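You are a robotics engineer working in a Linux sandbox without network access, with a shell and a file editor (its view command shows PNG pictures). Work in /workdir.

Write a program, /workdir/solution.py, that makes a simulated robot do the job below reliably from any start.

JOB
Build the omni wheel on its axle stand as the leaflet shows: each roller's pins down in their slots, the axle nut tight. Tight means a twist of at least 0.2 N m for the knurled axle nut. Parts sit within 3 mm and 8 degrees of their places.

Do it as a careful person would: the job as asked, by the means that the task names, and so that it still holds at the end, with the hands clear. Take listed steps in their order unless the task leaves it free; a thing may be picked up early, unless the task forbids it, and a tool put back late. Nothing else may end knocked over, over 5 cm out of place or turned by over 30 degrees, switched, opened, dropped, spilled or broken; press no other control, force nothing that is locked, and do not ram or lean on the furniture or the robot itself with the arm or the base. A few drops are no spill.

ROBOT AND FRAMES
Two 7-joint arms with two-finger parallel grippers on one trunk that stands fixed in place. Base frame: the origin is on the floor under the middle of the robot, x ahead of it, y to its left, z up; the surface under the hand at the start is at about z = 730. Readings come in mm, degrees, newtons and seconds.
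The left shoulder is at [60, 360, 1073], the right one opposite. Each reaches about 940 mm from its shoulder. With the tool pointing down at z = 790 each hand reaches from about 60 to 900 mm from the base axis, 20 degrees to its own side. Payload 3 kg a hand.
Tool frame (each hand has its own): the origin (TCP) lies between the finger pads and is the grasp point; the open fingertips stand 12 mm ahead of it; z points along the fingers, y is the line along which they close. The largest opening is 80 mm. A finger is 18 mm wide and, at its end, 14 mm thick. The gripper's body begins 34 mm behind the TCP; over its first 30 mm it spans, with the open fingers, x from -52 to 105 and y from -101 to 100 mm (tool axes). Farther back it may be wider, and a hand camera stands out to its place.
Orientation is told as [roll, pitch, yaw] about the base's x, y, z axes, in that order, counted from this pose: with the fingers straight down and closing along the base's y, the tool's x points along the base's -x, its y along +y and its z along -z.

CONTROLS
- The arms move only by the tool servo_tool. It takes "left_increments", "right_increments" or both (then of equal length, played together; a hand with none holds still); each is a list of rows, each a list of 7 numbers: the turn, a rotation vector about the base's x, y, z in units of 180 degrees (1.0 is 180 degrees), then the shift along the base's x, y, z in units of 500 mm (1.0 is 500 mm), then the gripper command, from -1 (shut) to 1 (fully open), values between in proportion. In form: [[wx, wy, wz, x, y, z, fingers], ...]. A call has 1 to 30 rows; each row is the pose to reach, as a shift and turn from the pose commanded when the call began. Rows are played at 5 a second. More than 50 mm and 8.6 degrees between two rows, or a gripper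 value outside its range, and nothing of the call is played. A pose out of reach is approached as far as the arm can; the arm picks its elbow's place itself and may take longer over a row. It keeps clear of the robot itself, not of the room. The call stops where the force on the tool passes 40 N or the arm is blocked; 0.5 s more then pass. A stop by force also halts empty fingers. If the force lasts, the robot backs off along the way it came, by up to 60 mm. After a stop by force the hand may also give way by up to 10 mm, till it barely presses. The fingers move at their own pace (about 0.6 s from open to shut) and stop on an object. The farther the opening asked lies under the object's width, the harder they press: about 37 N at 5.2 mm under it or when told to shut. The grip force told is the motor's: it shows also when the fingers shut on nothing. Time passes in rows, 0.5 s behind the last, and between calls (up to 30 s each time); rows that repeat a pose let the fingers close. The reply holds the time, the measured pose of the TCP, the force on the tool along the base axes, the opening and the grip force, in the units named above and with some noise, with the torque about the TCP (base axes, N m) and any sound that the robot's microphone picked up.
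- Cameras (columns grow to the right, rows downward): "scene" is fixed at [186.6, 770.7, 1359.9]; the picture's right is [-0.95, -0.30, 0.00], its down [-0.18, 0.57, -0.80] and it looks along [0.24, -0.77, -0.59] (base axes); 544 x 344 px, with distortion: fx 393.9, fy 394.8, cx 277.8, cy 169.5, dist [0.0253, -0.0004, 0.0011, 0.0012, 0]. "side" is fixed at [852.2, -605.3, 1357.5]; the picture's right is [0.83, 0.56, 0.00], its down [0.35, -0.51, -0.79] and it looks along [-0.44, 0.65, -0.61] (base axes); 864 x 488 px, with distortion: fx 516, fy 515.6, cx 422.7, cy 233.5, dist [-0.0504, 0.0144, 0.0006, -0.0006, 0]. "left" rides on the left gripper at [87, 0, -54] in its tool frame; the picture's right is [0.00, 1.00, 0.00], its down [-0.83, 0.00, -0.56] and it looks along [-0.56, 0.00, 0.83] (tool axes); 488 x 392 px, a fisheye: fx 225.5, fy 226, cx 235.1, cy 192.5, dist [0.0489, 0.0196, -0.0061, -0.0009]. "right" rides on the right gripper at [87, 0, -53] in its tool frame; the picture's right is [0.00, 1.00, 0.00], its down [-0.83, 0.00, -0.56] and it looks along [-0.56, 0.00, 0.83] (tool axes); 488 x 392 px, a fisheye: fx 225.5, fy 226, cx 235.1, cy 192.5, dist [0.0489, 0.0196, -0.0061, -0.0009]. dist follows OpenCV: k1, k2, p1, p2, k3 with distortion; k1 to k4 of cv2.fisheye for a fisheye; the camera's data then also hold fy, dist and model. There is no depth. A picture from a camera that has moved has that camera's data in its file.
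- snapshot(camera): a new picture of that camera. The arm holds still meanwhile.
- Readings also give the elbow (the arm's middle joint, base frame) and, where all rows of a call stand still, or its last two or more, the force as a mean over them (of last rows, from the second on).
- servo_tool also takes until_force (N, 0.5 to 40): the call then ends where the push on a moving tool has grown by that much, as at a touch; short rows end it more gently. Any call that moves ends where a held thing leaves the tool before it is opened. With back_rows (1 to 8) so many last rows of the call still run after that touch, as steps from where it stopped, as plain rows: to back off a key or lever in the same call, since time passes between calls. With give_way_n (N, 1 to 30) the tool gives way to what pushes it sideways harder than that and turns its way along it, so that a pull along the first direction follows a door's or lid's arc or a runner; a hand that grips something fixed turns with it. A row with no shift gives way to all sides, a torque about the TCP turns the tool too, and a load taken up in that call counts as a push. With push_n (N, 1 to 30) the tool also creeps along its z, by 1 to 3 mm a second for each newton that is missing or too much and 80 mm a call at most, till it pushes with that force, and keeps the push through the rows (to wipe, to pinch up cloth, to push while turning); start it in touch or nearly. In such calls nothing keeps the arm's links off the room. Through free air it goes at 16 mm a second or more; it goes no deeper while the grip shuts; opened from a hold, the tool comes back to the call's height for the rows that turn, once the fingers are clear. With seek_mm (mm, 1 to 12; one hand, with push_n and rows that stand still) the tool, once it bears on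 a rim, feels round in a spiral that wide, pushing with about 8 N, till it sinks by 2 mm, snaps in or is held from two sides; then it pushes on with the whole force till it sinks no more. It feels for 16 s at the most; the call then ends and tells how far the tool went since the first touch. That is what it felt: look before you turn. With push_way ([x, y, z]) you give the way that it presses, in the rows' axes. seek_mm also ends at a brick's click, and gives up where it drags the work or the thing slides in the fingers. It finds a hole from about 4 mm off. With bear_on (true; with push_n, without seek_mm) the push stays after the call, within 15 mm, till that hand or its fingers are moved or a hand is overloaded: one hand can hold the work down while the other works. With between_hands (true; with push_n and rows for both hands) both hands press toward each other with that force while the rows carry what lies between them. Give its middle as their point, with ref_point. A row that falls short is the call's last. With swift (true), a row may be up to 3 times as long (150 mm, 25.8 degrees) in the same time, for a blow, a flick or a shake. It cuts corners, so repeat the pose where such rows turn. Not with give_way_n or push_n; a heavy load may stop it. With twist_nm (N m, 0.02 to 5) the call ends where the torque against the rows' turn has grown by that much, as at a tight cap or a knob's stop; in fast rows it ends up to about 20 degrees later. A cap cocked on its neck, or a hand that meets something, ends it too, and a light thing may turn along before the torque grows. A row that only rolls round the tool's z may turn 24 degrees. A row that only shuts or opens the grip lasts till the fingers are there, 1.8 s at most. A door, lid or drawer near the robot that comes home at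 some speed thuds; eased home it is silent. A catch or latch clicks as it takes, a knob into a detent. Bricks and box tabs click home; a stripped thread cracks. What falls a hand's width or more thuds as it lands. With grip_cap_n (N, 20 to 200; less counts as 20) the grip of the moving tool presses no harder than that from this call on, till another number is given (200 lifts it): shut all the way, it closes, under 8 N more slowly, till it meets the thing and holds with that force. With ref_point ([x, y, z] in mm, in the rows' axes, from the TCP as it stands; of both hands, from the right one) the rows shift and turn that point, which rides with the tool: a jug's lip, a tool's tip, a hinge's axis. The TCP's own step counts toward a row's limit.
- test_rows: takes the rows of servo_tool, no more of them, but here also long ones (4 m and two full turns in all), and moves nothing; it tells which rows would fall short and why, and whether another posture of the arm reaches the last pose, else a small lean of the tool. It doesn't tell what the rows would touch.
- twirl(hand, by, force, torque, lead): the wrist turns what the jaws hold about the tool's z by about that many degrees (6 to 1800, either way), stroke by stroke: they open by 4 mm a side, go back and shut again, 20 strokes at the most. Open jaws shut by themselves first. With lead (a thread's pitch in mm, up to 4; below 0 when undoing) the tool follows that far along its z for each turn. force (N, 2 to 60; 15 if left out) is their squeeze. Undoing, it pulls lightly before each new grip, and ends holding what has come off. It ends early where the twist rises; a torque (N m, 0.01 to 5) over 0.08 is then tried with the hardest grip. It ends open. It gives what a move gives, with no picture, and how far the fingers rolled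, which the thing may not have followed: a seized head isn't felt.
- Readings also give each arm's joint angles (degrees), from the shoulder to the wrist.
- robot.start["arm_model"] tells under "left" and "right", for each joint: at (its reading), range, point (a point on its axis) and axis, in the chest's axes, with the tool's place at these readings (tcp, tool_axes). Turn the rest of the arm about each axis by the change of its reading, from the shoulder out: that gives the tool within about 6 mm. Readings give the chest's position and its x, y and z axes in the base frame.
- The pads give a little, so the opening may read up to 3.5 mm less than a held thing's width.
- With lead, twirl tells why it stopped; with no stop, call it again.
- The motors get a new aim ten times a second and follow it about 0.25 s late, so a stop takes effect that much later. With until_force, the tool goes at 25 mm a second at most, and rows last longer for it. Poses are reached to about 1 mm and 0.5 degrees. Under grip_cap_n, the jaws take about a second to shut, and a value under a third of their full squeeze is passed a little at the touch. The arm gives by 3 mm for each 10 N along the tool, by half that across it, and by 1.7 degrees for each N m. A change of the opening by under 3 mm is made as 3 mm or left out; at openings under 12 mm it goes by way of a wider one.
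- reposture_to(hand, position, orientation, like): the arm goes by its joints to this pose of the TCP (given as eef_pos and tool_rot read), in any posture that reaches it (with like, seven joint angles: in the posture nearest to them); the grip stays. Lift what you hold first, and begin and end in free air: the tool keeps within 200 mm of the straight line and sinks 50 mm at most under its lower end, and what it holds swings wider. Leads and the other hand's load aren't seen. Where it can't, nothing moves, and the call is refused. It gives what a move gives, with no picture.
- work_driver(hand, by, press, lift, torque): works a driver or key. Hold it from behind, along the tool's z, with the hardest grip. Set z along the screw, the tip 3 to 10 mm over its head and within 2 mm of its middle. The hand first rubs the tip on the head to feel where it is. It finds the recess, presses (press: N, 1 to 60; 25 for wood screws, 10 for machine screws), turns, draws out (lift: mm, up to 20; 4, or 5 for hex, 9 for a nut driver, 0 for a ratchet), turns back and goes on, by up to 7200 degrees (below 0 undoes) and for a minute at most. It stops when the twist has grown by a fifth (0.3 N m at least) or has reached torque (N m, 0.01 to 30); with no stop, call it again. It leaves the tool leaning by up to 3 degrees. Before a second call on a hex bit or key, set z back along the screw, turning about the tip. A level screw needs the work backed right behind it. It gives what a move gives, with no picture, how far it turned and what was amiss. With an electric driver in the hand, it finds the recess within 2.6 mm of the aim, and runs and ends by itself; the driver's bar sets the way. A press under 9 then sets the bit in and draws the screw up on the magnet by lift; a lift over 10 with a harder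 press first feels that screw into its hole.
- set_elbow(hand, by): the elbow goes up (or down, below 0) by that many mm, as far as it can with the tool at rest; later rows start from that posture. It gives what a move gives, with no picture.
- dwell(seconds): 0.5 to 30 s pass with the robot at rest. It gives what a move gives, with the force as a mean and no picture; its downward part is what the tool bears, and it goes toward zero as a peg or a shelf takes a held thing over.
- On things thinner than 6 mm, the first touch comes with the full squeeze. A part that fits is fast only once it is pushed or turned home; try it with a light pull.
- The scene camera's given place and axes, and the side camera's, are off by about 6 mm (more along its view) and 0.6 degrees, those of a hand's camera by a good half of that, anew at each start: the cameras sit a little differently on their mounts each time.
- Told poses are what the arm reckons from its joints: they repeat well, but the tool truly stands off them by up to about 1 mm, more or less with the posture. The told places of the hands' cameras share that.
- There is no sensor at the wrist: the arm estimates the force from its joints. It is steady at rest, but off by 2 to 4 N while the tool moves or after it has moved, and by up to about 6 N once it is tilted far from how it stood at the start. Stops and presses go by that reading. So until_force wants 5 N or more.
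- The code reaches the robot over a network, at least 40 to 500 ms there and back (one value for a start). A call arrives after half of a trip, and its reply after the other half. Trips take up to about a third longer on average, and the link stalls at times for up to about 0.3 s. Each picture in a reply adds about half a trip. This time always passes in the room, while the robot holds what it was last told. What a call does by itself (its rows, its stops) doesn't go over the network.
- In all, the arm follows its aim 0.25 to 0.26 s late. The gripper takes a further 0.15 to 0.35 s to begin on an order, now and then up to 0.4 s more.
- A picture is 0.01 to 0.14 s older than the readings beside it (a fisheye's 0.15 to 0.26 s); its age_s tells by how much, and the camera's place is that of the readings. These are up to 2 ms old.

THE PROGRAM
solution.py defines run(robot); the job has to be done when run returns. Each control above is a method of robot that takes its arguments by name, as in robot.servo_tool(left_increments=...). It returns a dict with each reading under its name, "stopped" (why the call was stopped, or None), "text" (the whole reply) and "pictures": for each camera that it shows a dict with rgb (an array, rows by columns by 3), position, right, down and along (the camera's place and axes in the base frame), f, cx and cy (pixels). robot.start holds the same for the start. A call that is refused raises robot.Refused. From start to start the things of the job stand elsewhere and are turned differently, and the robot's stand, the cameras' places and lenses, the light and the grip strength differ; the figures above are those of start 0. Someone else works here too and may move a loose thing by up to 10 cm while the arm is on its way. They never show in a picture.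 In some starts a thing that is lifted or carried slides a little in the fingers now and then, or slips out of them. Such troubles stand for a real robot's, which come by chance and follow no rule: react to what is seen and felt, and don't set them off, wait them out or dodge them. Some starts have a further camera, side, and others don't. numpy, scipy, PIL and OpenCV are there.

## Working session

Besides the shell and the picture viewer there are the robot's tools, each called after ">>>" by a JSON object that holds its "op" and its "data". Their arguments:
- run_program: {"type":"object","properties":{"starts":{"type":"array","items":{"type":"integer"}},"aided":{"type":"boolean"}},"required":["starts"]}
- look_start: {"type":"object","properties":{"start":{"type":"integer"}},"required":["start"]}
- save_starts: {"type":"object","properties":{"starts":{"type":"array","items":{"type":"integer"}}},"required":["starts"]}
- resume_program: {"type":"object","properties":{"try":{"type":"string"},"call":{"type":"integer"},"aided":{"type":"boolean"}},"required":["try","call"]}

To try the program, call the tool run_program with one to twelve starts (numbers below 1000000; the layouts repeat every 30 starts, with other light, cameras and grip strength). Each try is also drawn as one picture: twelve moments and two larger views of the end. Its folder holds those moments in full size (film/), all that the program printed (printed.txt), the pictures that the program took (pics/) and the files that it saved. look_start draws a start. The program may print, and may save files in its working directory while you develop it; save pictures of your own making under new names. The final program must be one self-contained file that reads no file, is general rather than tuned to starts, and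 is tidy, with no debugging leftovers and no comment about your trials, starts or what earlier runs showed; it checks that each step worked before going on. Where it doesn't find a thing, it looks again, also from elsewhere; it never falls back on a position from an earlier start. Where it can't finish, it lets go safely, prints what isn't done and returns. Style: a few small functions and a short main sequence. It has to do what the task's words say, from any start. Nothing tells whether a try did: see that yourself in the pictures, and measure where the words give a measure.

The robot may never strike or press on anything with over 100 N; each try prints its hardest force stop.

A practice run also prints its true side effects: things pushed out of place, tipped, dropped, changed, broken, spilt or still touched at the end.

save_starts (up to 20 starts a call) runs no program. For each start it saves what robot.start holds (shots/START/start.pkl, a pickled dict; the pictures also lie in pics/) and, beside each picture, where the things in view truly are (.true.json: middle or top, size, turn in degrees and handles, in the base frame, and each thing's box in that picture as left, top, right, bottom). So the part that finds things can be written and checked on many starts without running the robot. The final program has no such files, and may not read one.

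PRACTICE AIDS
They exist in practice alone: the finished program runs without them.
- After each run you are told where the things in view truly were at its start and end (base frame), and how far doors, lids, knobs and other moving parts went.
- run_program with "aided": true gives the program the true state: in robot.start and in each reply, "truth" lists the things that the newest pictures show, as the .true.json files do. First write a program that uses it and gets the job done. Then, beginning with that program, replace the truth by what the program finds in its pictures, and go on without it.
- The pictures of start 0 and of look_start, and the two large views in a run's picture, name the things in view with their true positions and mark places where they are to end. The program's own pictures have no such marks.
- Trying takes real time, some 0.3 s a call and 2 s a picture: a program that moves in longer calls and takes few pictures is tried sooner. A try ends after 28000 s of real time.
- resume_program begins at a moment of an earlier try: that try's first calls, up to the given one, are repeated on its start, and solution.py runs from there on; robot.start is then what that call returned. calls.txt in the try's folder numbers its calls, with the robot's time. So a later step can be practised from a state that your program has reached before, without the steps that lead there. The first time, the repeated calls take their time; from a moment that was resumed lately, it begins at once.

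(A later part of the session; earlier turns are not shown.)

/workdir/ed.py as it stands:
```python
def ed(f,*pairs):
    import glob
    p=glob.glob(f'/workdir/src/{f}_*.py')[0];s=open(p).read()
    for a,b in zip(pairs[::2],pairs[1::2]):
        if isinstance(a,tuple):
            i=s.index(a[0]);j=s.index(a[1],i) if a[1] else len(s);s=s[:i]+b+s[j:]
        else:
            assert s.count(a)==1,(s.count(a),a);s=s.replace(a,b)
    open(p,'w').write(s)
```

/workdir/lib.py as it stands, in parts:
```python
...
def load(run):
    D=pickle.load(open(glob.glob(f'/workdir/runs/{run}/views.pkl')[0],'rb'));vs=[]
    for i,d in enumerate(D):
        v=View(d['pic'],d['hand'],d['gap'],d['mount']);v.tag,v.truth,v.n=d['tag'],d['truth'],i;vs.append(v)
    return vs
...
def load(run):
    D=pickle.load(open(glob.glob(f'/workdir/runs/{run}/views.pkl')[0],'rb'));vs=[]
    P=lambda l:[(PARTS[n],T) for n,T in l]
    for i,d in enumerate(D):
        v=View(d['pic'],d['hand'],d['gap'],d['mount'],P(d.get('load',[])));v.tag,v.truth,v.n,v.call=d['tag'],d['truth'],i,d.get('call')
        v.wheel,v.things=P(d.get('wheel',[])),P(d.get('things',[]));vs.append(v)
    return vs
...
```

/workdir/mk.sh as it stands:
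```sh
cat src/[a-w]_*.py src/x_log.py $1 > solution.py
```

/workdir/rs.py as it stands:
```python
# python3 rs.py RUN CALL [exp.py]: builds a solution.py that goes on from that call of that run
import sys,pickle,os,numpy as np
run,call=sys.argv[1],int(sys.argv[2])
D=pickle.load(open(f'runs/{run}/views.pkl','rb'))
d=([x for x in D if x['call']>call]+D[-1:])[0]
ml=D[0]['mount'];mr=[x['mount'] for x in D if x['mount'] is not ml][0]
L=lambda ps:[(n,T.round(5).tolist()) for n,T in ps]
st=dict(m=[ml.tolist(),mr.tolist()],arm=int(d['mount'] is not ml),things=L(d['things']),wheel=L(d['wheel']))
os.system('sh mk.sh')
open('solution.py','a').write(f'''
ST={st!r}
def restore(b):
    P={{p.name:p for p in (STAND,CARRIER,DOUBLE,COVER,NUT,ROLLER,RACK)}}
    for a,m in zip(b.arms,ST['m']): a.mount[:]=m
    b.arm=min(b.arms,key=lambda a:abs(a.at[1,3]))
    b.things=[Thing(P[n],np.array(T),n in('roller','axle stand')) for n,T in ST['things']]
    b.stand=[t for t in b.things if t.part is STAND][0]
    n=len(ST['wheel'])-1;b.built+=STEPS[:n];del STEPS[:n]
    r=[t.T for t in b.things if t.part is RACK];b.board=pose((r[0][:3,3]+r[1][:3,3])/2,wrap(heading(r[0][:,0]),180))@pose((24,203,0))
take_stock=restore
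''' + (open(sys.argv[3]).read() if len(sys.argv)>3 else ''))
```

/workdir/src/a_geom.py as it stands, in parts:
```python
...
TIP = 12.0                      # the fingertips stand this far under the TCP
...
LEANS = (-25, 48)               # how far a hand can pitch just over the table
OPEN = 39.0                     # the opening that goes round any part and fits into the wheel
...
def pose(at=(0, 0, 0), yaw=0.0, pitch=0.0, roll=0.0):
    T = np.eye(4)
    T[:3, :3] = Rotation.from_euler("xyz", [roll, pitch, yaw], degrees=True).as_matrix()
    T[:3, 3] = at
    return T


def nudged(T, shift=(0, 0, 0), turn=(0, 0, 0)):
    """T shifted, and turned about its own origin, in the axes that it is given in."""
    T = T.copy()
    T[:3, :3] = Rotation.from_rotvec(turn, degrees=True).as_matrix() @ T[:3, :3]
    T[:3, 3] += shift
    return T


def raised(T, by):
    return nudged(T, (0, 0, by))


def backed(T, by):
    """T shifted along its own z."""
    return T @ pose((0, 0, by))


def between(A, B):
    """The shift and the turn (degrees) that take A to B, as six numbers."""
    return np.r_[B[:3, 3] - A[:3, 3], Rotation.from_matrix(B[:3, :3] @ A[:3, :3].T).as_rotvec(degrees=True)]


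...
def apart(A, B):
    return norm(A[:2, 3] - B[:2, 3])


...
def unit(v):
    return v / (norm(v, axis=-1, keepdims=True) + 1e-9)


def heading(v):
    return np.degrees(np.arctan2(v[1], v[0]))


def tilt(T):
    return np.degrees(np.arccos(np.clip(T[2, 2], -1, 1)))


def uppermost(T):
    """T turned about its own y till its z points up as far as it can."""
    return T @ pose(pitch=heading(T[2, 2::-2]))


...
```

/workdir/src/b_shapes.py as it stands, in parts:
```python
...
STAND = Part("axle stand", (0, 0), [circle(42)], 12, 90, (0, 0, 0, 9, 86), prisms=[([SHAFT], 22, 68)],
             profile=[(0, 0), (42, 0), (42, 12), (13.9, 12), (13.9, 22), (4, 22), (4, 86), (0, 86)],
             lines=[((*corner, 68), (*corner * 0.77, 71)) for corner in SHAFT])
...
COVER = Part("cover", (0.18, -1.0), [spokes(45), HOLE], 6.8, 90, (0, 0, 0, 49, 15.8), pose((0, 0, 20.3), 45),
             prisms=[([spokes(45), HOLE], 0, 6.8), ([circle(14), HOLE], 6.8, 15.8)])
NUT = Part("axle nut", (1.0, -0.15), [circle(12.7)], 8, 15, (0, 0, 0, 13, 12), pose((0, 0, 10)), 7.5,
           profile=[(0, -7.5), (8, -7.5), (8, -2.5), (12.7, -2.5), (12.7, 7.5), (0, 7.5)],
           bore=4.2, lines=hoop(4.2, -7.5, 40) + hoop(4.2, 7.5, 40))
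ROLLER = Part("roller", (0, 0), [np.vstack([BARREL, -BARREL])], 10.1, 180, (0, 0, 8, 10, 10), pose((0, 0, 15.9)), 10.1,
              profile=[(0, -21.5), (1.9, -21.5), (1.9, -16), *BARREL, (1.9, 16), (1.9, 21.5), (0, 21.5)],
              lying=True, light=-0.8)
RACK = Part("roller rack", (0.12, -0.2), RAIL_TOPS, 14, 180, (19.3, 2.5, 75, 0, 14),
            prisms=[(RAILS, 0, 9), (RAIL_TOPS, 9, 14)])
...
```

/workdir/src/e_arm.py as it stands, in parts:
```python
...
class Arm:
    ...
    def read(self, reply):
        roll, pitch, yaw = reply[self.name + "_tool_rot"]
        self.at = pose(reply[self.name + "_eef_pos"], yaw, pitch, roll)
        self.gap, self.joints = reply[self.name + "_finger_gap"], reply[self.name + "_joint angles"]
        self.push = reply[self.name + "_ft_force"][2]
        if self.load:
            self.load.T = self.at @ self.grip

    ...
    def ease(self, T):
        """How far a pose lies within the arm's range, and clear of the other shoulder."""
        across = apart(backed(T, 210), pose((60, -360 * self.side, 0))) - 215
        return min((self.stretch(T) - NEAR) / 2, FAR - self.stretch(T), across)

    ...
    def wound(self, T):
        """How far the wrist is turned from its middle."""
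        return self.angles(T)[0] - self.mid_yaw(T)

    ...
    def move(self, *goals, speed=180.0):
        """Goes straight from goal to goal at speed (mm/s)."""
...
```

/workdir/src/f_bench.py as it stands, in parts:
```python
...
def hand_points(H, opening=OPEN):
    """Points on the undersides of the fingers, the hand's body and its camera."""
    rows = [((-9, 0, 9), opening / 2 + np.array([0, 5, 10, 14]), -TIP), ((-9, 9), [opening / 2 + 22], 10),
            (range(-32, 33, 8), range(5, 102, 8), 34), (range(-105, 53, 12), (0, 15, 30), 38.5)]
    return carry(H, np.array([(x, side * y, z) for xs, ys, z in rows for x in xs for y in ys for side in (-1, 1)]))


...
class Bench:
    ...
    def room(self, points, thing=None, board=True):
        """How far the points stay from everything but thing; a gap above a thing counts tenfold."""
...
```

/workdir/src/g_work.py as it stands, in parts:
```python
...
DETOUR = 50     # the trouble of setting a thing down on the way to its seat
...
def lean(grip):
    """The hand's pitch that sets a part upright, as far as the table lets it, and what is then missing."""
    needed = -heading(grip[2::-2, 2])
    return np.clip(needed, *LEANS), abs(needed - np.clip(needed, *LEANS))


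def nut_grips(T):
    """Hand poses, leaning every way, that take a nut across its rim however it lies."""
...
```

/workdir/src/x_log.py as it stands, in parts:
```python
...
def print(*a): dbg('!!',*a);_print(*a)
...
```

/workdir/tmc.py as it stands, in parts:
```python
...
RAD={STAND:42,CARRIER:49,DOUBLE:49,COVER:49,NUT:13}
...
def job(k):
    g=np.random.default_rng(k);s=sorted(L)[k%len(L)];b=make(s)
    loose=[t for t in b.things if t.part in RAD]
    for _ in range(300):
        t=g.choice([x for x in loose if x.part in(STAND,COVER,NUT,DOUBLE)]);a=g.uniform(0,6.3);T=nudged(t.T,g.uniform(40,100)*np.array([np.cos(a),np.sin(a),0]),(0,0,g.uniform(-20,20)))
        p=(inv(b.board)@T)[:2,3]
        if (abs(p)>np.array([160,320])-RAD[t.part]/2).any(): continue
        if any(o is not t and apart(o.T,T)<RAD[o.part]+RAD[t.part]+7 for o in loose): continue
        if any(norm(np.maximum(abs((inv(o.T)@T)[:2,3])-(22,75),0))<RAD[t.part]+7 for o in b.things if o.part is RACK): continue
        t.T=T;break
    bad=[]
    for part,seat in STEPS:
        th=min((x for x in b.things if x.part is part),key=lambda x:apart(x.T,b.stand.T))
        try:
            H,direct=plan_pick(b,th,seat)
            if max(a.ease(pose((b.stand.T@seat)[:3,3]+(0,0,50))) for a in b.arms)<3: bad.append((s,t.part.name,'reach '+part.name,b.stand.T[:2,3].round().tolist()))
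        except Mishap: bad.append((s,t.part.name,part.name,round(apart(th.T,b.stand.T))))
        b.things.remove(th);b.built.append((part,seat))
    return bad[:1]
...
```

```bash
cd /workdir && python3 - <<'E'
from ed import ed
ed('g',("def nut_grips(T):","def plan_pick"),
'''def spare_grips(part, T):
    """Hand poses, leaning every way, that take a cramped or toppled part to a better place."""
    if part is ROLLER:
        for turn, pitch in product(part.turns, (0, -20, 20)):
            yield T @ turn @ backed(pose(yaw=90, pitch=pitch), 6)
    if part is COVER:
        for yaw, pitch in product(range(0, 360, 15), (0, -20, 20)):
            yield T @ backed(pose((0, 0, 8.3 + 0.14 * abs(pitch)), yaw, pitch), TIP)
    if part is NUT:
        rim = pose(backed(T, 2.5)[:3, 3], heading(T[:, 2]), tilt(T))
        for turn, pitch in product(part.turns, (LEANS[0], -12, 0, 25, LEANS[1])):
            H = uppermost(rim @ turn)
            if tilt(H) < 20:
                yield H @ pose(pitch=pitch) @ pose((-5 * np.sign(pitch) * (tilt(T) > 135), 0, 8))


def grips(thing):
    """Hand poses and openings for taking a thing, each with its trouble."""
    part, T = thing.part, thing.T
    if tilt(T) < (15 if part is NUT else 45):
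        for turn, shy in product(part.turns, (0, 1.5)):
            yield T @ turn @ backed(part.grip, shy), OPEN, 20 * shy
    for H, shy in product(spare_grips(part, T), (0, 2, 4) if part is NUT else (0,)):
        yield raised(H, shy), 28 if part is ROLLER else OPEN, 2 * DETOUR + lean(inv(H) @ T)[1] + shy ** 2


''',
"""    arm.move(raised(arm.aim, 12), speed=30)
    return direct
""","""    arm.move(nudged(arm.aim, way_out(bench, thing)), speed=30)
    return direct
""",
"def pick(bench","""def way_out(bench, thing):
    \"\"\"The first shift of a thing just taken: up, and out from under the wheel's rim.\"\"\"
    offset = between(bench.stand.T, thing.T)[:3]
    under = max(0, 56 + thing.part.bulk[3] - norm(offset[:2])) if offset[2] < 20 else 0
    return (*under * unit(offset[:2]), 12)


def pick(bench""")
E
sed -i 's/RAD\[t.part\]+7/RAD[t.part]+2/g' tmc.py
python3 - <<'E'
s=open('/workdir/tmc.py').read()
s=s.replace("        t.T=T;break","        if len(sys.argv)>2 and min(apart(o.T,T)-RAD.get(o.part,10) for o in b.things if o is not t and o.part is not RACK and STAND in(o.part,t.part))-RAD[t.part]>25: continue\n        t.T=T;break")
open('/workdir/tmc.py','w').write(s)
E
time OMP_NUM_THREADS=1 timeout 560 python3 tmc.py 300 near
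```

```text
27 layouts 36 of 300
[(5, 'axle stand', 'axle nut', 62), (4, 'axle stand', 'axle nut', 140), (5, 'axle nut', 'axle nut', 59), (19, 'axle nut', 'axle nut', 58), (2, 'axle stand', 'reach roller', [390.0, 352.0]), (2, 'axle stand', 'reach roller', [379.0, 358.0]), (2, 'axle stand', 'reach roller', [373.0, 370.0]), (2, 'axle stand', 'reach roller', [373.0, 356.0]), (10, 'axle stand', 'roller', 62), (14, 'axle stand', 'roller', 64), (16, 'axle stand', 'roller', 65), (25, 'axle stand', 'roller', 70), (8, 'axle stand', 'roller', 59), (7, 'axle stand', 'roller', 61), (24, 'axle stand', 'roller', 74), (7, 'axle stand', 'roller', 64), (19, 'axle stand', 'roller', 67), (25, 'axle stand', 'roller', 63), (20, 'axle stand', 'roller', 63), (20, 'axle stand', 'roller', 73), (1, 'axle stand', 'roller', 68), (19, 'axle stand', 'roller', 62), (24, 'axle stand', 'roller', 67), (1, 'axle stand', 'roller', 66), (8, 'axle stand', 'roller', 64), (10, 'axle stand', 'roller', 60), (24, 'axle stand', 'roller', 66), (28, 'axle stand', 'roller', 72), (1, 'axle stand', 'roller', 72), (14, 'axle stand', 'roller', 69), (20, 'axle stand', 'roller', 68), (24, 'axle stand', 'roller', 63), (25, 'axle stand', 'roller', 72), (24, 'axle stand', 'roller', 69), (29, 'axle stand', 'roller', 60), (1, 'axle stand', 'roller', 69)]
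real	3m5.380s
user	6m2.746s
sys	0m0.169s
```

```bash
cd /workdir && cat > t21.py <<'E'
import sys;sys.argv=['x','1','near']
import tmc
from tmc import *
pp=tmc.plan_pick
def spy(b,th,seat):
    try: return pp(b,th,seat)
    except Mishap:
        o=sorted([(round(b.room(hand_points(H,op),th),1),round(heading(H[:,0])),round(tilt(H)),[(round(a.ease(H)),round(a.wound(H))) for a in b.arms]) for H,op,tr in grips(th)],reverse=True)[:2]
        print(th.part.name,len(b.built),th.T[:3,3].round(),between(th.T,b.stand.T)[:2].round(),str(o).replace('np.float64',''),flush=True);raise
tmc.plan_pick=spy
Pool(2).map(job,range(130),2)
E
OMP_NUM_THREADS=1 python3 t21.py
```

```text
roller 2 [457. -89. 753.] [-27.  56.] [((-1.3), 93, 0, [(149, -174), (91, 13)]), ((-1.3), 93, 0, [(149, -174), (91, 13)])]
roller 2 [ 592. -167.  753.] [18. 61.] [((1.7), 91, 0, [(41, -180), (132, 26)]), ((1.7), 91, 0, [(40, -180), (133, 26)])]
roller 2 [398.   4. 753.] [35. 54.] [((-3.5), 86, 0, [(96, 178), (98, -6)]), ((-3.5), 86, 0, [(96, 178), (98, -6)])]
roller 2 [ 444. -138.  753.] [-55.  43.] [((-2.4), 0, 20, [(109, 93), (106, -71)]), ((-2.8), 0, 0, [(157, 98), (74, -75)])]
roller 2 [532. -57. 753.] [-19.  56.] [((-2.9), 92, 0, [(158, 178), (130, 14)]), ((-2.9), 92, 0, [(158, 178), (130, 14)])]
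axle nut 12 [682. -50. 750.] [-50. -36.] [((3.9), 30, 48, [(-56, 98), (-97, -42)]), ((3.9), 30, 48, [(-57, 98), (-97, -42)])]
axle nut 12 [ 488. -121.  750.] [  3. 140.] [((1.8), 150, 25, [(51, -119), (123, 84)]), ((1.8), -30, 25, [(51, 61), (123, -96)])]
roller 2 [549. -35. 753.] [ 3. 61.] [((1.1), 88, 0, [(160, 172), (143, 10)]), ((1.1), 88, 0, [(160, 172), (143, 10)])]
roller 2 [ 343. -119.  753.] [-46.  58.] [((1.2), 90, 0, [(128, -165), (38, 5)]), ((1.2), 90, 0, [(128, -165), (38, 5)])]
roller 2 [449. -32. 753.] [31. 56.] [((-3.1), 88, 0, [(126, 179), (105, 3)]), ((-3.1), 88, 0, [(126, 179), (105, 3)])]
roller 2 [369. -52. 753.] [29. 60.] [((-0.1), 91, 0, [(108, -171), (69, 1)]), ((-0.1), 91, 0, [(107, -171), (69, 1)])]
roller 2 [ 444. -138.  753.] [-22.  59.] [((0.9), 90, 0, [(159, -172), (73, 15)]), ((0.9), 90, 0, [(159, -172), (73, 15)])]
roller 2 [351.   1. 753.] [25. 58.] [((0.1), 89, 0, [(82, -175), (83, -7)]), ((0.1), 89, 0, [(82, -175), (83, -7)])]
```

```bash
cd /workdir && sh mk.sh && python3 -c "import solution"
```

```text
(no output)
```

>>> {"op": "run_program", "data": {"starts": [1013,1011,1008], "aided": true}}

```text
start 1013: the program ran to its end; ended at 876 s after 568 calls; force stops 0; side effects: none; picture: runs/032_start1013/film.png
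truly, at the start (base frame, mm): axle stand middle [359.0, 42.0, 785.0], turned -32.0 degrees; roller carrier middle [355.0, 236.0, 749.0], turned -83.0 degrees; double carrier middle [557.0, 210.0, 752.0], turned -93.0 degrees; spoked cover middle [511.0, 65.0, 750.0], turned -96.0 degrees; rubber roller middle [348.0, -39.0, 753.0], turned -91.0 degrees; rubber roller middle [347.0, -81.0, 753.0], turned -91.0 degrees; rubber roller middle [346.0, -123.0, 753.0], turned -91.0 degrees; rubber roller middle [345.0, -165.0, 753.0], turned -91.0 degrees; rubber roller middle [448.0, -42.0, 753.0], turned -91.0 degrees; rubber roller middle [447.0, -84.0, 753.0], turned -91.0 degrees; rubber roller middle [446.0, -126.0, 753.0], turned -91.0 degrees; rubber roller middle [445.0, -168.0, 753.0], turned -91.0 degrees; knurled axle nut middle [344.0, 145.0, 749.0], turned -146.0 degrees; blue project board middle [427.0, 99.0, 743.0], turned -91.0 degrees; omni wheel leaflet middle [760.0, 210.0, 863.0], turned -100.0 degrees; red plug middle [584.0, -560.0, 735.0], turned 90.0 degrees
truly, at the end (base frame, mm): axle stand middle [369.0, 32.0, 785.0], turned -136.0 degrees; roller carrier middle [369.0, 32.0, 771.0], turned 134.0 degrees; double carrier middle [369.0, 32.0, 788.0], turned 134.0 degrees; spoked cover middle [369.0, 32.0, 807.0], turned -136.0 degrees; rubber roller middle [396.0, 3.0, 774.0], turned -47.0 degrees; rubber roller middle [342.0, 60.0, 774.0], turned 134.0 degrees; rubber roller middle [409.0, 30.0, 795.0], turned 178.0 degrees; rubber roller middle [330.0, 32.0, 795.0], turned 178.0 degrees; rubber roller middle [398.0, 58.0, 774.0], turned 44.0 degrees; rubber roller middle [341.0, 4.0, 774.0], turned -136.0 degrees; rubber roller middle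 [370.0, 71.0, 795.0], turned -91.0 degrees; rubber roller middle [368.0, -8.0, 795.0], turned 89.0 degrees; knurled axle nut middle [369.0, 32.0, 822.0], turned 67.0 degrees; servo horn pack middle [470.0, 620.0, 738.0], turned -12.0 degrees; brown mailer right inner wall middle [397.0, 716.0, 731.0], turned to 0.0 degrees (shut 90.0, open 0.0); boxed gyro board middle [550.0, 685.0, 738.0], turned -96.0 degrees
truly, parts that move: brown mailer right inner wall turns from 90 (shut) to 0 (open) degrees: 0 at the start, 0 to 0 on the way, 0 at the end
The wheel is built and its nut is tight.

start 1011: the program ran to its end; ended at 1023 s after 569 calls; force stops 0; side effects: none; picture: runs/032_start1011/film.png
truly, at the start (base frame, mm): axle stand middle [460.0, 81.0, 785.0], turned 77.0 degrees; roller carrier middle [327.0, 75.0, 749.0], turned -46.0 degrees; double carrier middle [363.0, 408.0, 752.0], turned -26.0 degrees; spoked cover middle [396.0, 225.0, 750.0], turned -53.0 degrees; rubber roller middle [355.0, -51.0, 753.0], turned -90.0 degrees; rubber roller middle [355.0, -93.0, 753.0], turned -90.0 degrees; rubber roller middle [355.0, -135.0, 753.0], turned -90.0 degrees; rubber roller middle [355.0, -177.0, 753.0], turned -90.0 degrees; rubber roller middle [455.0, -51.0, 753.0], turned -90.0 degrees; rubber roller middle [455.0, -93.0, 753.0], turned -90.0 degrees; rubber roller middle [455.0, -135.0, 753.0], turned -90.0 degrees; rubber roller middle [455.0, -177.0, 753.0], turned -90.0 degrees; knurled axle nut middle [578.0, 139.0, 749.0], turned -100.0 degrees; omni wheel leaflet middle [742.0, 156.0, 863.0], turned -86.0 degrees; servo horn pack middle [470.0, 520.0, 738.0], turned -12.0 degrees; boxed gyro board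 middle [550.0, 585.0, 738.0], turned -96.0 degrees
truly, at the end (base frame, mm): axle stand middle [462.0, 82.0, 785.0], turned 71.0 degrees; roller carrier middle [463.0, 82.0, 771.0], turned -109.0 degrees; double carrier middle [463.0, 82.0, 788.0], turned -109.0 degrees; spoked cover middle [463.0, 82.0, 807.0], turned -19.0 degrees; rubber roller middle [425.0, 94.0, 774.0], turned 161.0 degrees; rubber roller middle [500.0, 68.0, 774.0], turned -19.0 degrees; rubber roller middle [428.0, 64.0, 795.0], turned 26.0 degrees; rubber roller middle [498.0, 98.0, 795.0], turned -155.0 degrees; rubber roller middle [476.0, 118.0, 774.0], turned -109.0 degrees; rubber roller middle [450.0, 44.0, 774.0], turned -108.0 degrees; rubber roller middle [446.0, 117.0, 795.0], turned -64.0 degrees; rubber roller middle [480.0, 46.0, 795.0], turned -64.0 degrees; knurled axle nut middle [462.0, 82.0, 822.0], turned -17.0 degrees; brown mailer right inner wall middle [397.0, 616.0, 731.0], turned to 0.0 degrees (shut 90.0, open 0.0); brown mailer right wall top middle [397.0, 650.0, 731.0], turned to 0.0 degrees (shut 90.0, open 0.0); brown mailer right outer wall middle [397.0, 685.0, 731.0], turned to -0.0 degrees (shut 90.0, open 0.0)
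truly, parts that move: brown mailer right inner wall turns from 90 (shut) to 0 (open) degrees: 0 at the start, 0 to 0 on the way, 0 at the end; brown mailer right wall top turns from 90 (shut) to 0 (open) degrees: 0 at the start, 0 to 0 on the way, 0 at the end; brown mailer right outer wall turns from 90 (shut) to 0 (open) degrees: -0 at the start, -0 to -0 on the way, -0 at the end
The wheel is built and its nut is tight.

start 1008: the program ran to its end; ended at 1112 s after 637 calls; force stops 0; side effects: none; picture: runs/032_start1008/film.png
truly, at the start (base frame, mm): axle stand middle [560.0, 52.0, 785.0], turned 29.0 degrees; roller carrier middle [603.0, 395.0, 749.0], turned -159.0 degrees; double carrier middle [694.0, 109.0, 752.0], turned -105.0 degrees; spoked cover middle [443.0, 290.0, 750.0], turned -134.0 degrees; rubber roller middle [500.0, -36.0, 753.0], turned -90.0 degrees; rubber roller middle [500.0, -78.0, 753.0], turned -90.0 degrees; rubber roller middle [500.0, -120.0, 753.0], turned -90.0 degrees; rubber roller middle [499.0, -162.0, 753.0], turned -90.0 degrees; rubber roller middle [600.0, -37.0, 753.0], turned -90.0 degrees; rubber roller middle [600.0, -79.0, 753.0], turned -90.0 degrees; rubber roller middle [600.0, -121.0, 753.0], turned -90.0 degrees; rubber roller middle [599.0, -163.0, 753.0], turned -90.0 degrees; knurled axle nut middle [406.0, 142.0, 741.0], turned 124.0 degrees; blue project board middle [576.0, 104.0, 743.0], turned -90.0 degrees
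truly, at the end (base frame, mm): axle stand middle [552.0, 55.0, 785.0], turned -68.0 degrees; roller carrier middle [552.0, 55.0, 771.0], turned 22.0 degrees; double carrier middle [552.0, 55.0, 788.0], turned -158.0 degrees; spoked cover middle [552.0, 55.0, 807.0], turned 112.0 degrees; rubber roller middle [589.0, 70.0, 774.0], turned -158.0 degrees; rubber roller middle [516.0, 41.0, 774.0], turned -158.0 degrees; rubber roller middle [568.0, 92.0, 795.0], turned -113.0 degrees; rubber roller middle [536.0, 19.0, 795.0], turned 67.0 degrees; rubber roller middle [567.0, 19.0, 774.0], turned -68.0 degrees; rubber roller middle [537.0, 92.0, 774.0], turned 112.0 degrees; rubber roller middle [588.0, 40.0, 795.0], turned 157.0 degrees; rubber roller middle [516.0, 71.0, 795.0], turned 156.0 degrees; knurled axle nut middle [552.0, 55.0, 822.0], turned 52.0 degrees; brown mailer right inner wall middle [547.0, 716.0, 731.0], turned to 0.0 degrees (shut 90.0, open 0.0); brown mailer right front ear middle [460.0, 795.0, 731.0], turned to -0.0 degrees (shut 90.0, open 0.0); brown mailer right wall top middle [547.0, 750.0, 731.0], turned to 0.0 degrees (shut 90.0, open 0.0)
truly, parts that move: brown mailer right inner wall turns from 90 (shut) to 0 (open) degrees: 0 at the start, 0 to 0 on the way, 0 at the end; brown mailer right front ear turns from 90 (shut) to 0 (open) degrees: -0 at the start, -0 to -0 on the way, -0 at the end; brown mailer right wall top turns from 90 (shut) to 0 (open) degrees: 0 at the start, 0 to 0 on the way, 0 at the end
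mounting the roller: it doesn't sit in its seat
The wheel is built and its nut is tight.
```

```bash
cd /workdir && cat > exp.py <<'E'
def restore2(b):
    restore(b)
    b.stand.T=pose((405,64,742),-35);b.stand.sure=False
take_stock=restore2
E
c=$(grep 'locate cover' runs/032_start1013/log.txt | head -1 | cut -d' ' -f1); python3 rs.py 032_start1013 $((c-1)) exp.py; tail -1 runs/031_start1013/calls.txt
python3 - <<'E'
import json,glob,numpy as np
calls=[l.split() for l in open('runs/031_start1011/calls.txt')]
sn=[c for c in calls if c[3]=='snapshot']
fs=sorted(f for f in glob.glob('runs/031_start1011/pics/*.json') if '/000_' not in f and 'true' not in f)
for c,f in list(zip(sn,fs))[38:62]:
    j=json.load(open(f));print(c[0],c[1],f.split('/')[-1],np.round(j['position']),np.round(j['along'],1))
print(' '.join(c[0]+c[3][:3] for c in calls if c[3] not in('snapshot','servo_tool')))
E
grep -B8 -A8 'plan double' runs/032_start1011/log.txt | grep -v step | cut -c1-160
```

```text
570 864.7 s set_elbow
176 306.8 207_right.json [ 357. -179.  841.] [ 0.   0.6 -0.8]
185 321.8 217_right.json [583.  50. 922.] [-0.5  0.1 -0.8]
187 324.8 219_right.json [582.  48. 858.] [-0.5  0.1 -0.8]
199 340.9 232_right.json [559.  10. 869.] [-0.4  0.4 -0.8]
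203 352.6 237_left.json [341. 465. 849.] [ 0.2 -0.5 -0.8]
205 355.8 239_left.json [305. 415. 849.] [ 0.6 -0.1 -0.8]
207 358.9 241_left.json [330. 359. 850.] [ 0.3  0.5 -0.8]
212 376.3 247_left.json [481. 140. 920.] [-0.2 -0.5 -0.8]
214 379.4 249_left.json [421. 130. 920.] [ 0.4 -0.4 -0.8]
216 382.6 251_left.json [400.  71. 920.] [ 0.6  0.1 -0.8]
218 388.8 254_left.json [339. 466. 849.] [ 0.2 -0.5 -0.8]
220 392.0 256_left.json [302. 415. 849.] [ 0.6 -0.1 -0.8]
222 395.2 258_left.json [328. 359. 849.] [ 0.3  0.5 -0.8]
228 408.0 264_left.json [336. 490. 835.] [ 0.2 -0.5 -0.8]
240 429.6 277_left.json [416. 157. 920.] [ 0.3 -0.5 -0.8]
242 431.9 280_left.json [415. 156. 908.] [ 0.3 -0.5 -0.8]
265 462.4 304_left.json [458. 167. 878.] [ 0.  -0.6 -0.8]
267 466.9 306_left.json [457. -48. 839.] [ 0.  -0.6 -0.8]
278 484.8 318_left.json [396. 191. 920.] [ 0.3 -0.5 -0.8]
280 487.5 320_left.json [394. 191. 878.] [ 0.3 -0.5 -0.8]
292 503.5 332_left.json [437. 202. 888.] [ 0.  -0.6 -0.8]
294 508.1 335_left.json [357. -47. 839.] [-0.  -0.6 -0.8]
308 529.7 349_left.json [352.  17. 920.] [ 0.5  0.3 -0.8]
310 532.4 351_left.json [351.  17. 876.] [ 0.5  0.3 -0.8]
12set 20set 37set 130set 210set 225set 226set 227set 238set 239set 305set 306set 307set 434set 435set 436set 461set 648set
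195  lower 0.2 F[-0.7, -0.4, 2.4] Tz 0.11 gf 23.5 t 337.5
198  wheel [ 0.3  0.5 -0.  -0.1 -0.1  0. ] 0.68
198  seated 41 [ 0.2 -0.3 -0.1  0.8 -0.2  0.9] 0.52 true [498.0, 72.0, 774.0] y-12.0 t11 [ 38  34   7 112  -8  35 -86]
206 locate double carrier 42 [363.7 408.0 741.9 | r0.2 p0.0 y63.6] 0.83 true [363.0, 408.0, 752.0] y-26.0 t0
206 plan double carrier left [363.7 408.0 764.8 | r0.0 p0.0 y18.6] 0 99.9
207   JOINTS left [363.6 407.8 782.7 | r0.0 p-0.2 y18.5] [ 126  -13 -150  165  -60    7   54]
208    elbow [ 126  -13 -150  165  -60    7   54] [-0.2 -0.2  0.   0.1 -0.2 -0.1]
209    elbow [ 126  -13 -150  165  -60    7   54] [-0.2 -0.2  0.   0.1 -0.2 -0.1]
210    elbow [ 126  -13 -150  165  -60    7   54] [-0.2 -0.2  0.   0.1 -0.2 -0.1]
211  pre 45 [-0.3 -0.1 -0.3  0.   0.3  0. ] 0.86
```

>>> {"op": "resume_program", "data": {"try": "031_start1013", "call": 570, "aided": true}}

```text
start 1013: the program ran to its end; ended at 1358 s after 290 calls; force stops 0; side effects: none; picture: runs/033_start1013/film.png
truly, at the start (base frame, mm): axle stand middle [359.0, 42.0, 785.0], turned -32.0 degrees; roller carrier middle [355.0, 236.0, 749.0], turned -83.0 degrees; double carrier middle [557.0, 210.0, 752.0], turned -93.0 degrees; spoked cover middle [511.0, 65.0, 750.0], turned -96.0 degrees; rubber roller middle [348.0, -39.0, 753.0], turned -91.0 degrees; rubber roller middle [347.0, -81.0, 753.0], turned -91.0 degrees; rubber roller middle [346.0, -123.0, 753.0], turned -91.0 degrees; rubber roller middle [345.0, -165.0, 753.0], turned -91.0 degrees; rubber roller middle [448.0, -42.0, 753.0], turned -91.0 degrees; rubber roller middle [447.0, -84.0, 753.0], turned -91.0 degrees; rubber roller middle [446.0, -126.0, 753.0], turned -91.0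 degrees; rubber roller middle [445.0, -168.0, 753.0], turned -91.0 degrees; knurled axle nut middle [344.0, 145.0, 749.0], turned -146.0 degrees; blue project board middle [427.0, 99.0, 743.0], turned -91.0 degrees; omni wheel leaflet middle [760.0, 210.0, 863.0], turned -100.0 degrees; red plug middle [584.0, -560.0, 735.0], turned 90.0 degrees
truly, at the end (base frame, mm): axle stand middle [406.0, 60.0, 785.0], turned -98.0 degrees; roller carrier middle [407.0, 59.0, 771.0], turned 171.0 degrees; double carrier middle [407.0, 59.0, 788.0], turned 171.0 degrees; spoked cover middle [407.0, 59.0, 807.0], turned 81.0 degrees; rubber roller middle [412.0, 98.0, 774.0], turned 81.0 degrees; rubber roller middle [401.0, 20.0, 774.0], turned 82.0 degrees; rubber roller middle [383.0, 91.0, 795.0], turned -54.0 degrees; rubber roller middle [430.0, 27.0, 795.0], turned 126.0 degrees; rubber roller middle [446.0, 53.0, 774.0], turned -9.0 degrees; rubber roller middle [368.0, 64.0, 774.0], turned 171.0 degrees; rubber roller middle [438.0, 82.0, 795.0], turned -144.0 degrees; rubber roller middle [375.0, 35.0, 795.0], turned -143.0 degrees; knurled axle nut middle [406.0, 60.0, 822.0], turned -38.0 degrees; servo horn pack middle [470.0, 620.0, 738.0], turned -12.0 degrees; brown mailer right inner wall middle [397.0, 716.0, 731.0], turned to 0.0 degrees (shut 90.0, open 0.0); boxed gyro board middle [550.0, 685.0, 738.0], turned -96.0 degrees
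truly, parts that move: brown mailer right inner wall turns from 90 (shut) to 0 (open) degrees: 0 at the start, 0 to 0 on the way, 0 at the end
mounting the cover: it slipped out of the fingers
The wheel is built and its nut is tight.
```

```bash
cd /workdir && grep -v 'step\|elbow' runs/033_start1013/log.txt | head -24 | cut -c1-170; grep -A22 'plan double' runs/032_start1011/log.txt | grep -v step | tail -11 | cut -c1-160; grep -h 'JOINTS' runs/02[78]_*/log.txt runs/03*/log.txt | awk -F'[][]' '{split($4,a," "); if (a[3]>100||a[3]<-100) print $1,$2,$4}' | cut -c1-130; grep -c blocked runs/02[5-8]_*/log.txt | grep -v ':0'
```

```text
6 locate double carrier 0 [405.4 62.3 777.1 | r0.1 p0.1 y-34.4] 0.74 true [405.0, 64.0, 788.0] y-124.0 t0
12 locate cover 3 [511.7 63.0 741.3 | r0.0 p-0.2 y84.0] 0.81 true [511.0, 65.0, 750.0] y-96.0 t0
12 plan cover left [515.8 62.6 764.4 | r0.0 p20.0 y-6.0] 100.0 38.0
14  pre 6 [ 0.4 -0.7 -0.2  0.2 -0.   0.1] 0.88
23  reach 0.2 F[0.4, -3.0, -0.1] Tz 0.03 gf 0.1 t 900.0
24  gap 26.2 [-0.5 -0.3  0.3 -0.3 -0.3 -0.4]
25 aside [519.2 -164.9 765.1 | r0.0 p20.0 y-135.0] -12.5
27   TEXT heard: thud stopped in row 3 (left hand): the held thing left the tool; the commanded pose is now the measured one [518.5 -165.5 863.9 | r0.2 p20.0 y-135.1] 0.0
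27 !! mounting the cover: it slipped out of the fingers
34 locate double carrier 7 [405.7 62.4 777.5 | r-0.1 p-0.3 y55.6] 0.79 true [405.0, 64.0, 788.0] y-124.0 t0
41 locate cover 10 [537.0 -146.1 742.0 | r0.1 p-0.2 y44.7] 0.88 true [537.0, -144.0, 750.0] y135.0 t0
41 plan cover left [537.0 -146.1 762.3 | r0.0 p0.0 y-90.3] 0 35.8
43  pre 13 [-0.3  0.5  0.   0.2 -0.4  0.1] 0.86
49  reach 0.2 F[-1.0, -1.0, -0.4] Tz 0.11 gf 0.1 t 943.6
50  gap 26.6 [-0.6 -0.2  0.2  0.1 -0.2 -0. ]
53  held 14 [ 0.  -0.3 -7.   0.3 -0.2 -0.3] 0.84 26.2
53  wheel [-0.1 -0.6  0.2 -0.   0.   0. ] 0.76
55  held 15 [ 0.1  0.1 -0.1 -0.   0.   0. ] 0.88 26.2
55  wheel [-0.2 -0.1 -0.   0.1  0.3  0.1] 0.75
67  lower 0.3 F[-2.4, -1.6, 0.2] Tz 0.19 gf 40.7 t 965.5
70  seated 16 [ 0.4  0.6 -0.2  0.1 -0.4 -0.3] 0.91 true [405.0, 65.0, 807.0] y146.0 t0 [ 14  10  25 146 -10  25 -61]
78 locate axle nut 17 [344.9 144.1 749.7 | r-1.5 p1.5 y136.4] 0.84 true [344.0, 145.0, 749.0] y-146.0 t0
78 plan axle nut right [342.5 146.5 759.3 | r0.0 p25.0 y135.0] 100.0 25.7
81  pre 20 [-0.8  0.4  0.   0.   0.  -0. ] 0.85
209    elbow [ 126  -13 -150  165  -60    7   54] [-0.2 -0.2  0.   0.1 -0.2 -0.1]
210    elbow [ 126  -13 -150  165  -60    7   54] [-0.2 -0.2  0.   0.1 -0.2 -0.1]
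211  pre 45 [-0.3 -0.1 -0.3  0.   0.3  0. ] 0.86
220  reach -0.1 F[2.0, 0.3, -1.7] Tz 0.18 gf 0.0 t 382.4
221  gap 30.8 [-0.5  0.4  0.   0.1 -0.   0. ]
225    elbow [ 82  15 -45 139  21  32 -38] [ 0.1  0.2  0.  -0.1  0.2 -0.1]
226    elbow [ 61  12 -25 140  10  30 -31] [ 0.3  0.4  0.1 -0.1  0.2 -0.1]
227  held 46 [-0.2 -0.1  0.1  0.   0.1 -0.1] 0.83 30.8
227  wheel [-0.3 -0.5 -0.5 -0.1  0.  -0.2] 0.63
229  held 47 [-0.2  0.5  0.4 -0.1 -0.   0. ] 0.84 30.8
229  wheel [ 0.1  0.3 -0.5  0.1  0.1  0. ] 0.65
57   JOINTS right  439.2 -450.9 1020.2 | r0.2 p0.0 y1.5  128   30 -142  150   22   56  -32
207   JOINTS left  418.1 436.5 778.6 | r-9.3 p-4.9 y-28.7   94  -33 -125  154  -57   22   -8
216   JOINTS left  410.9 411.0 781.2 | r-12.9 p4.9 y21.5  106  -24 -131  159  -28   12   24
202   JOINTS left  378.0 424.5 779.6 | r-10.6 p-6.6 y-31.3  101  -22 -131  164  -33   10  -30
220   JOINTS left  417.8 370.0 777.9 | r-5.9 p-7.6 y-53.4  110  -28 -131  157  -54   14  -24
476   JOINTS left  539.6 320.4 1010.4 | r-0.2 p19.8 y-0.3  111  -15 -104  120  -12   77   14
207   JOINTS left  363.6 407.8 782.7 | r0.0 p-0.2 y18.5  126  -13 -150  165  -60    7   54
```

```bash
cd /workdir && sh fin.sh && grep -c 'dbg\|truth\|pickle\|open(' solution.py; diff old/solution_031.py solution.py
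```

```text
lines 1072 long []
unused globals ['run']
unused attrs set() {'run'}
undefined top self
undefined top part
undefined top seat
0
786,792c786,799
< def nut_grips(T):
<     """Hand poses, leaning every way, that take a nut across its rim however it lies."""
<     rim = pose(backed(T, 2.5)[:3, 3], heading(T[:, 2]), tilt(T))
<     for turn, pitch in product(NUT.turns, (LEANS[0], -12, 0, 25, LEANS[1])):
<         H = uppermost(rim @ turn)
<         if tilt(H) < 20:
<             yield H @ pose(pitch=pitch) @ pose((-5 * np.sign(pitch) * (tilt(T) > 135), 0, 8))
---
> def spare_grips(part, T):
>     """Hand poses, leaning every way, that take a cramped or toppled part to a better place."""
>     if part is ROLLER:
>         for turn, pitch in product(part.turns, (0, -20, 20)):
>             yield T @ turn @ backed(pose(yaw=90, pitch=pitch), 6)
>     if part is COVER:
>         for yaw, pitch in product(range(0, 360, 15), (0, -20, 20)):
>             yield T @ backed(pose((0, 0, 8.3 + 0.14 * abs(pitch)), yaw, pitch), TIP)
>     if part is NUT:
>         rim = pose(backed(T, 2.5)[:3, 3], heading(T[:, 2]), tilt(T))
>         for turn, pitch in product(part.turns, (LEANS[0], -12, 0, 25, LEANS[1])):
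>             H = uppermost(rim @ turn)
>             if tilt(H) < 20:
>                 yield H @ pose(pitch=pitch) @ pose((-5 * np.sign(pitch) * (tilt(T) > 135), 0, 8))
798,805c805,809
<     options = [(T @ turn @ backed(part.grip, shy), OPEN, 20 * shy) for turn in part.turns for shy in (0, 1.5)
<                if tilt(T) < (15 if part is NUT else 45)]
<     if part is ROLLER:
<         options += [(T @ turn @ pose((0, 0, 6), 90), 28, 2 * DETOUR) for turn in part.turns]
<     if part is NUT:
<         options += [(raised(H, shy), OPEN, 2 * DETOUR + lean(inv(H) @ T)[1] + shy ** 2)
<                     for H in nut_grips(T) for shy in (0, 2, 4)]
<     return options
---
>     if tilt(T) < (15 if part is NUT else 45):
>         for turn, shy in product(part.turns, (0, 1.5)):
>             yield T @ turn @ backed(part.grip, shy), OPEN, 20 * shy
>     for H, shy in product(spare_grips(part, T), (0, 2, 4) if part is NUT else (0,)):
>         yield raised(H, shy), 28 if part is ROLLER else OPEN, 2 * DETOUR + lean(inv(H) @ T)[1] + shy ** 2
825a830,836
> def way_out(bench, thing):
>     """The first shift of a thing just taken: up, and out from under the wheel's rim."""
>     offset = between(bench.stand.T, thing.T)[:3]
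>     under = max(0, 56 + thing.part.bulk[3] - norm(offset[:2])) if offset[2] < 20 else 0
>     return (*under * unit(offset[:2]), 12)
> 
> 
840c851
<     arm.move(raised(arm.aim, 12), speed=30)
---
>     arm.move(nudged(arm.aim, way_out(bench, thing)), speed=30)
```

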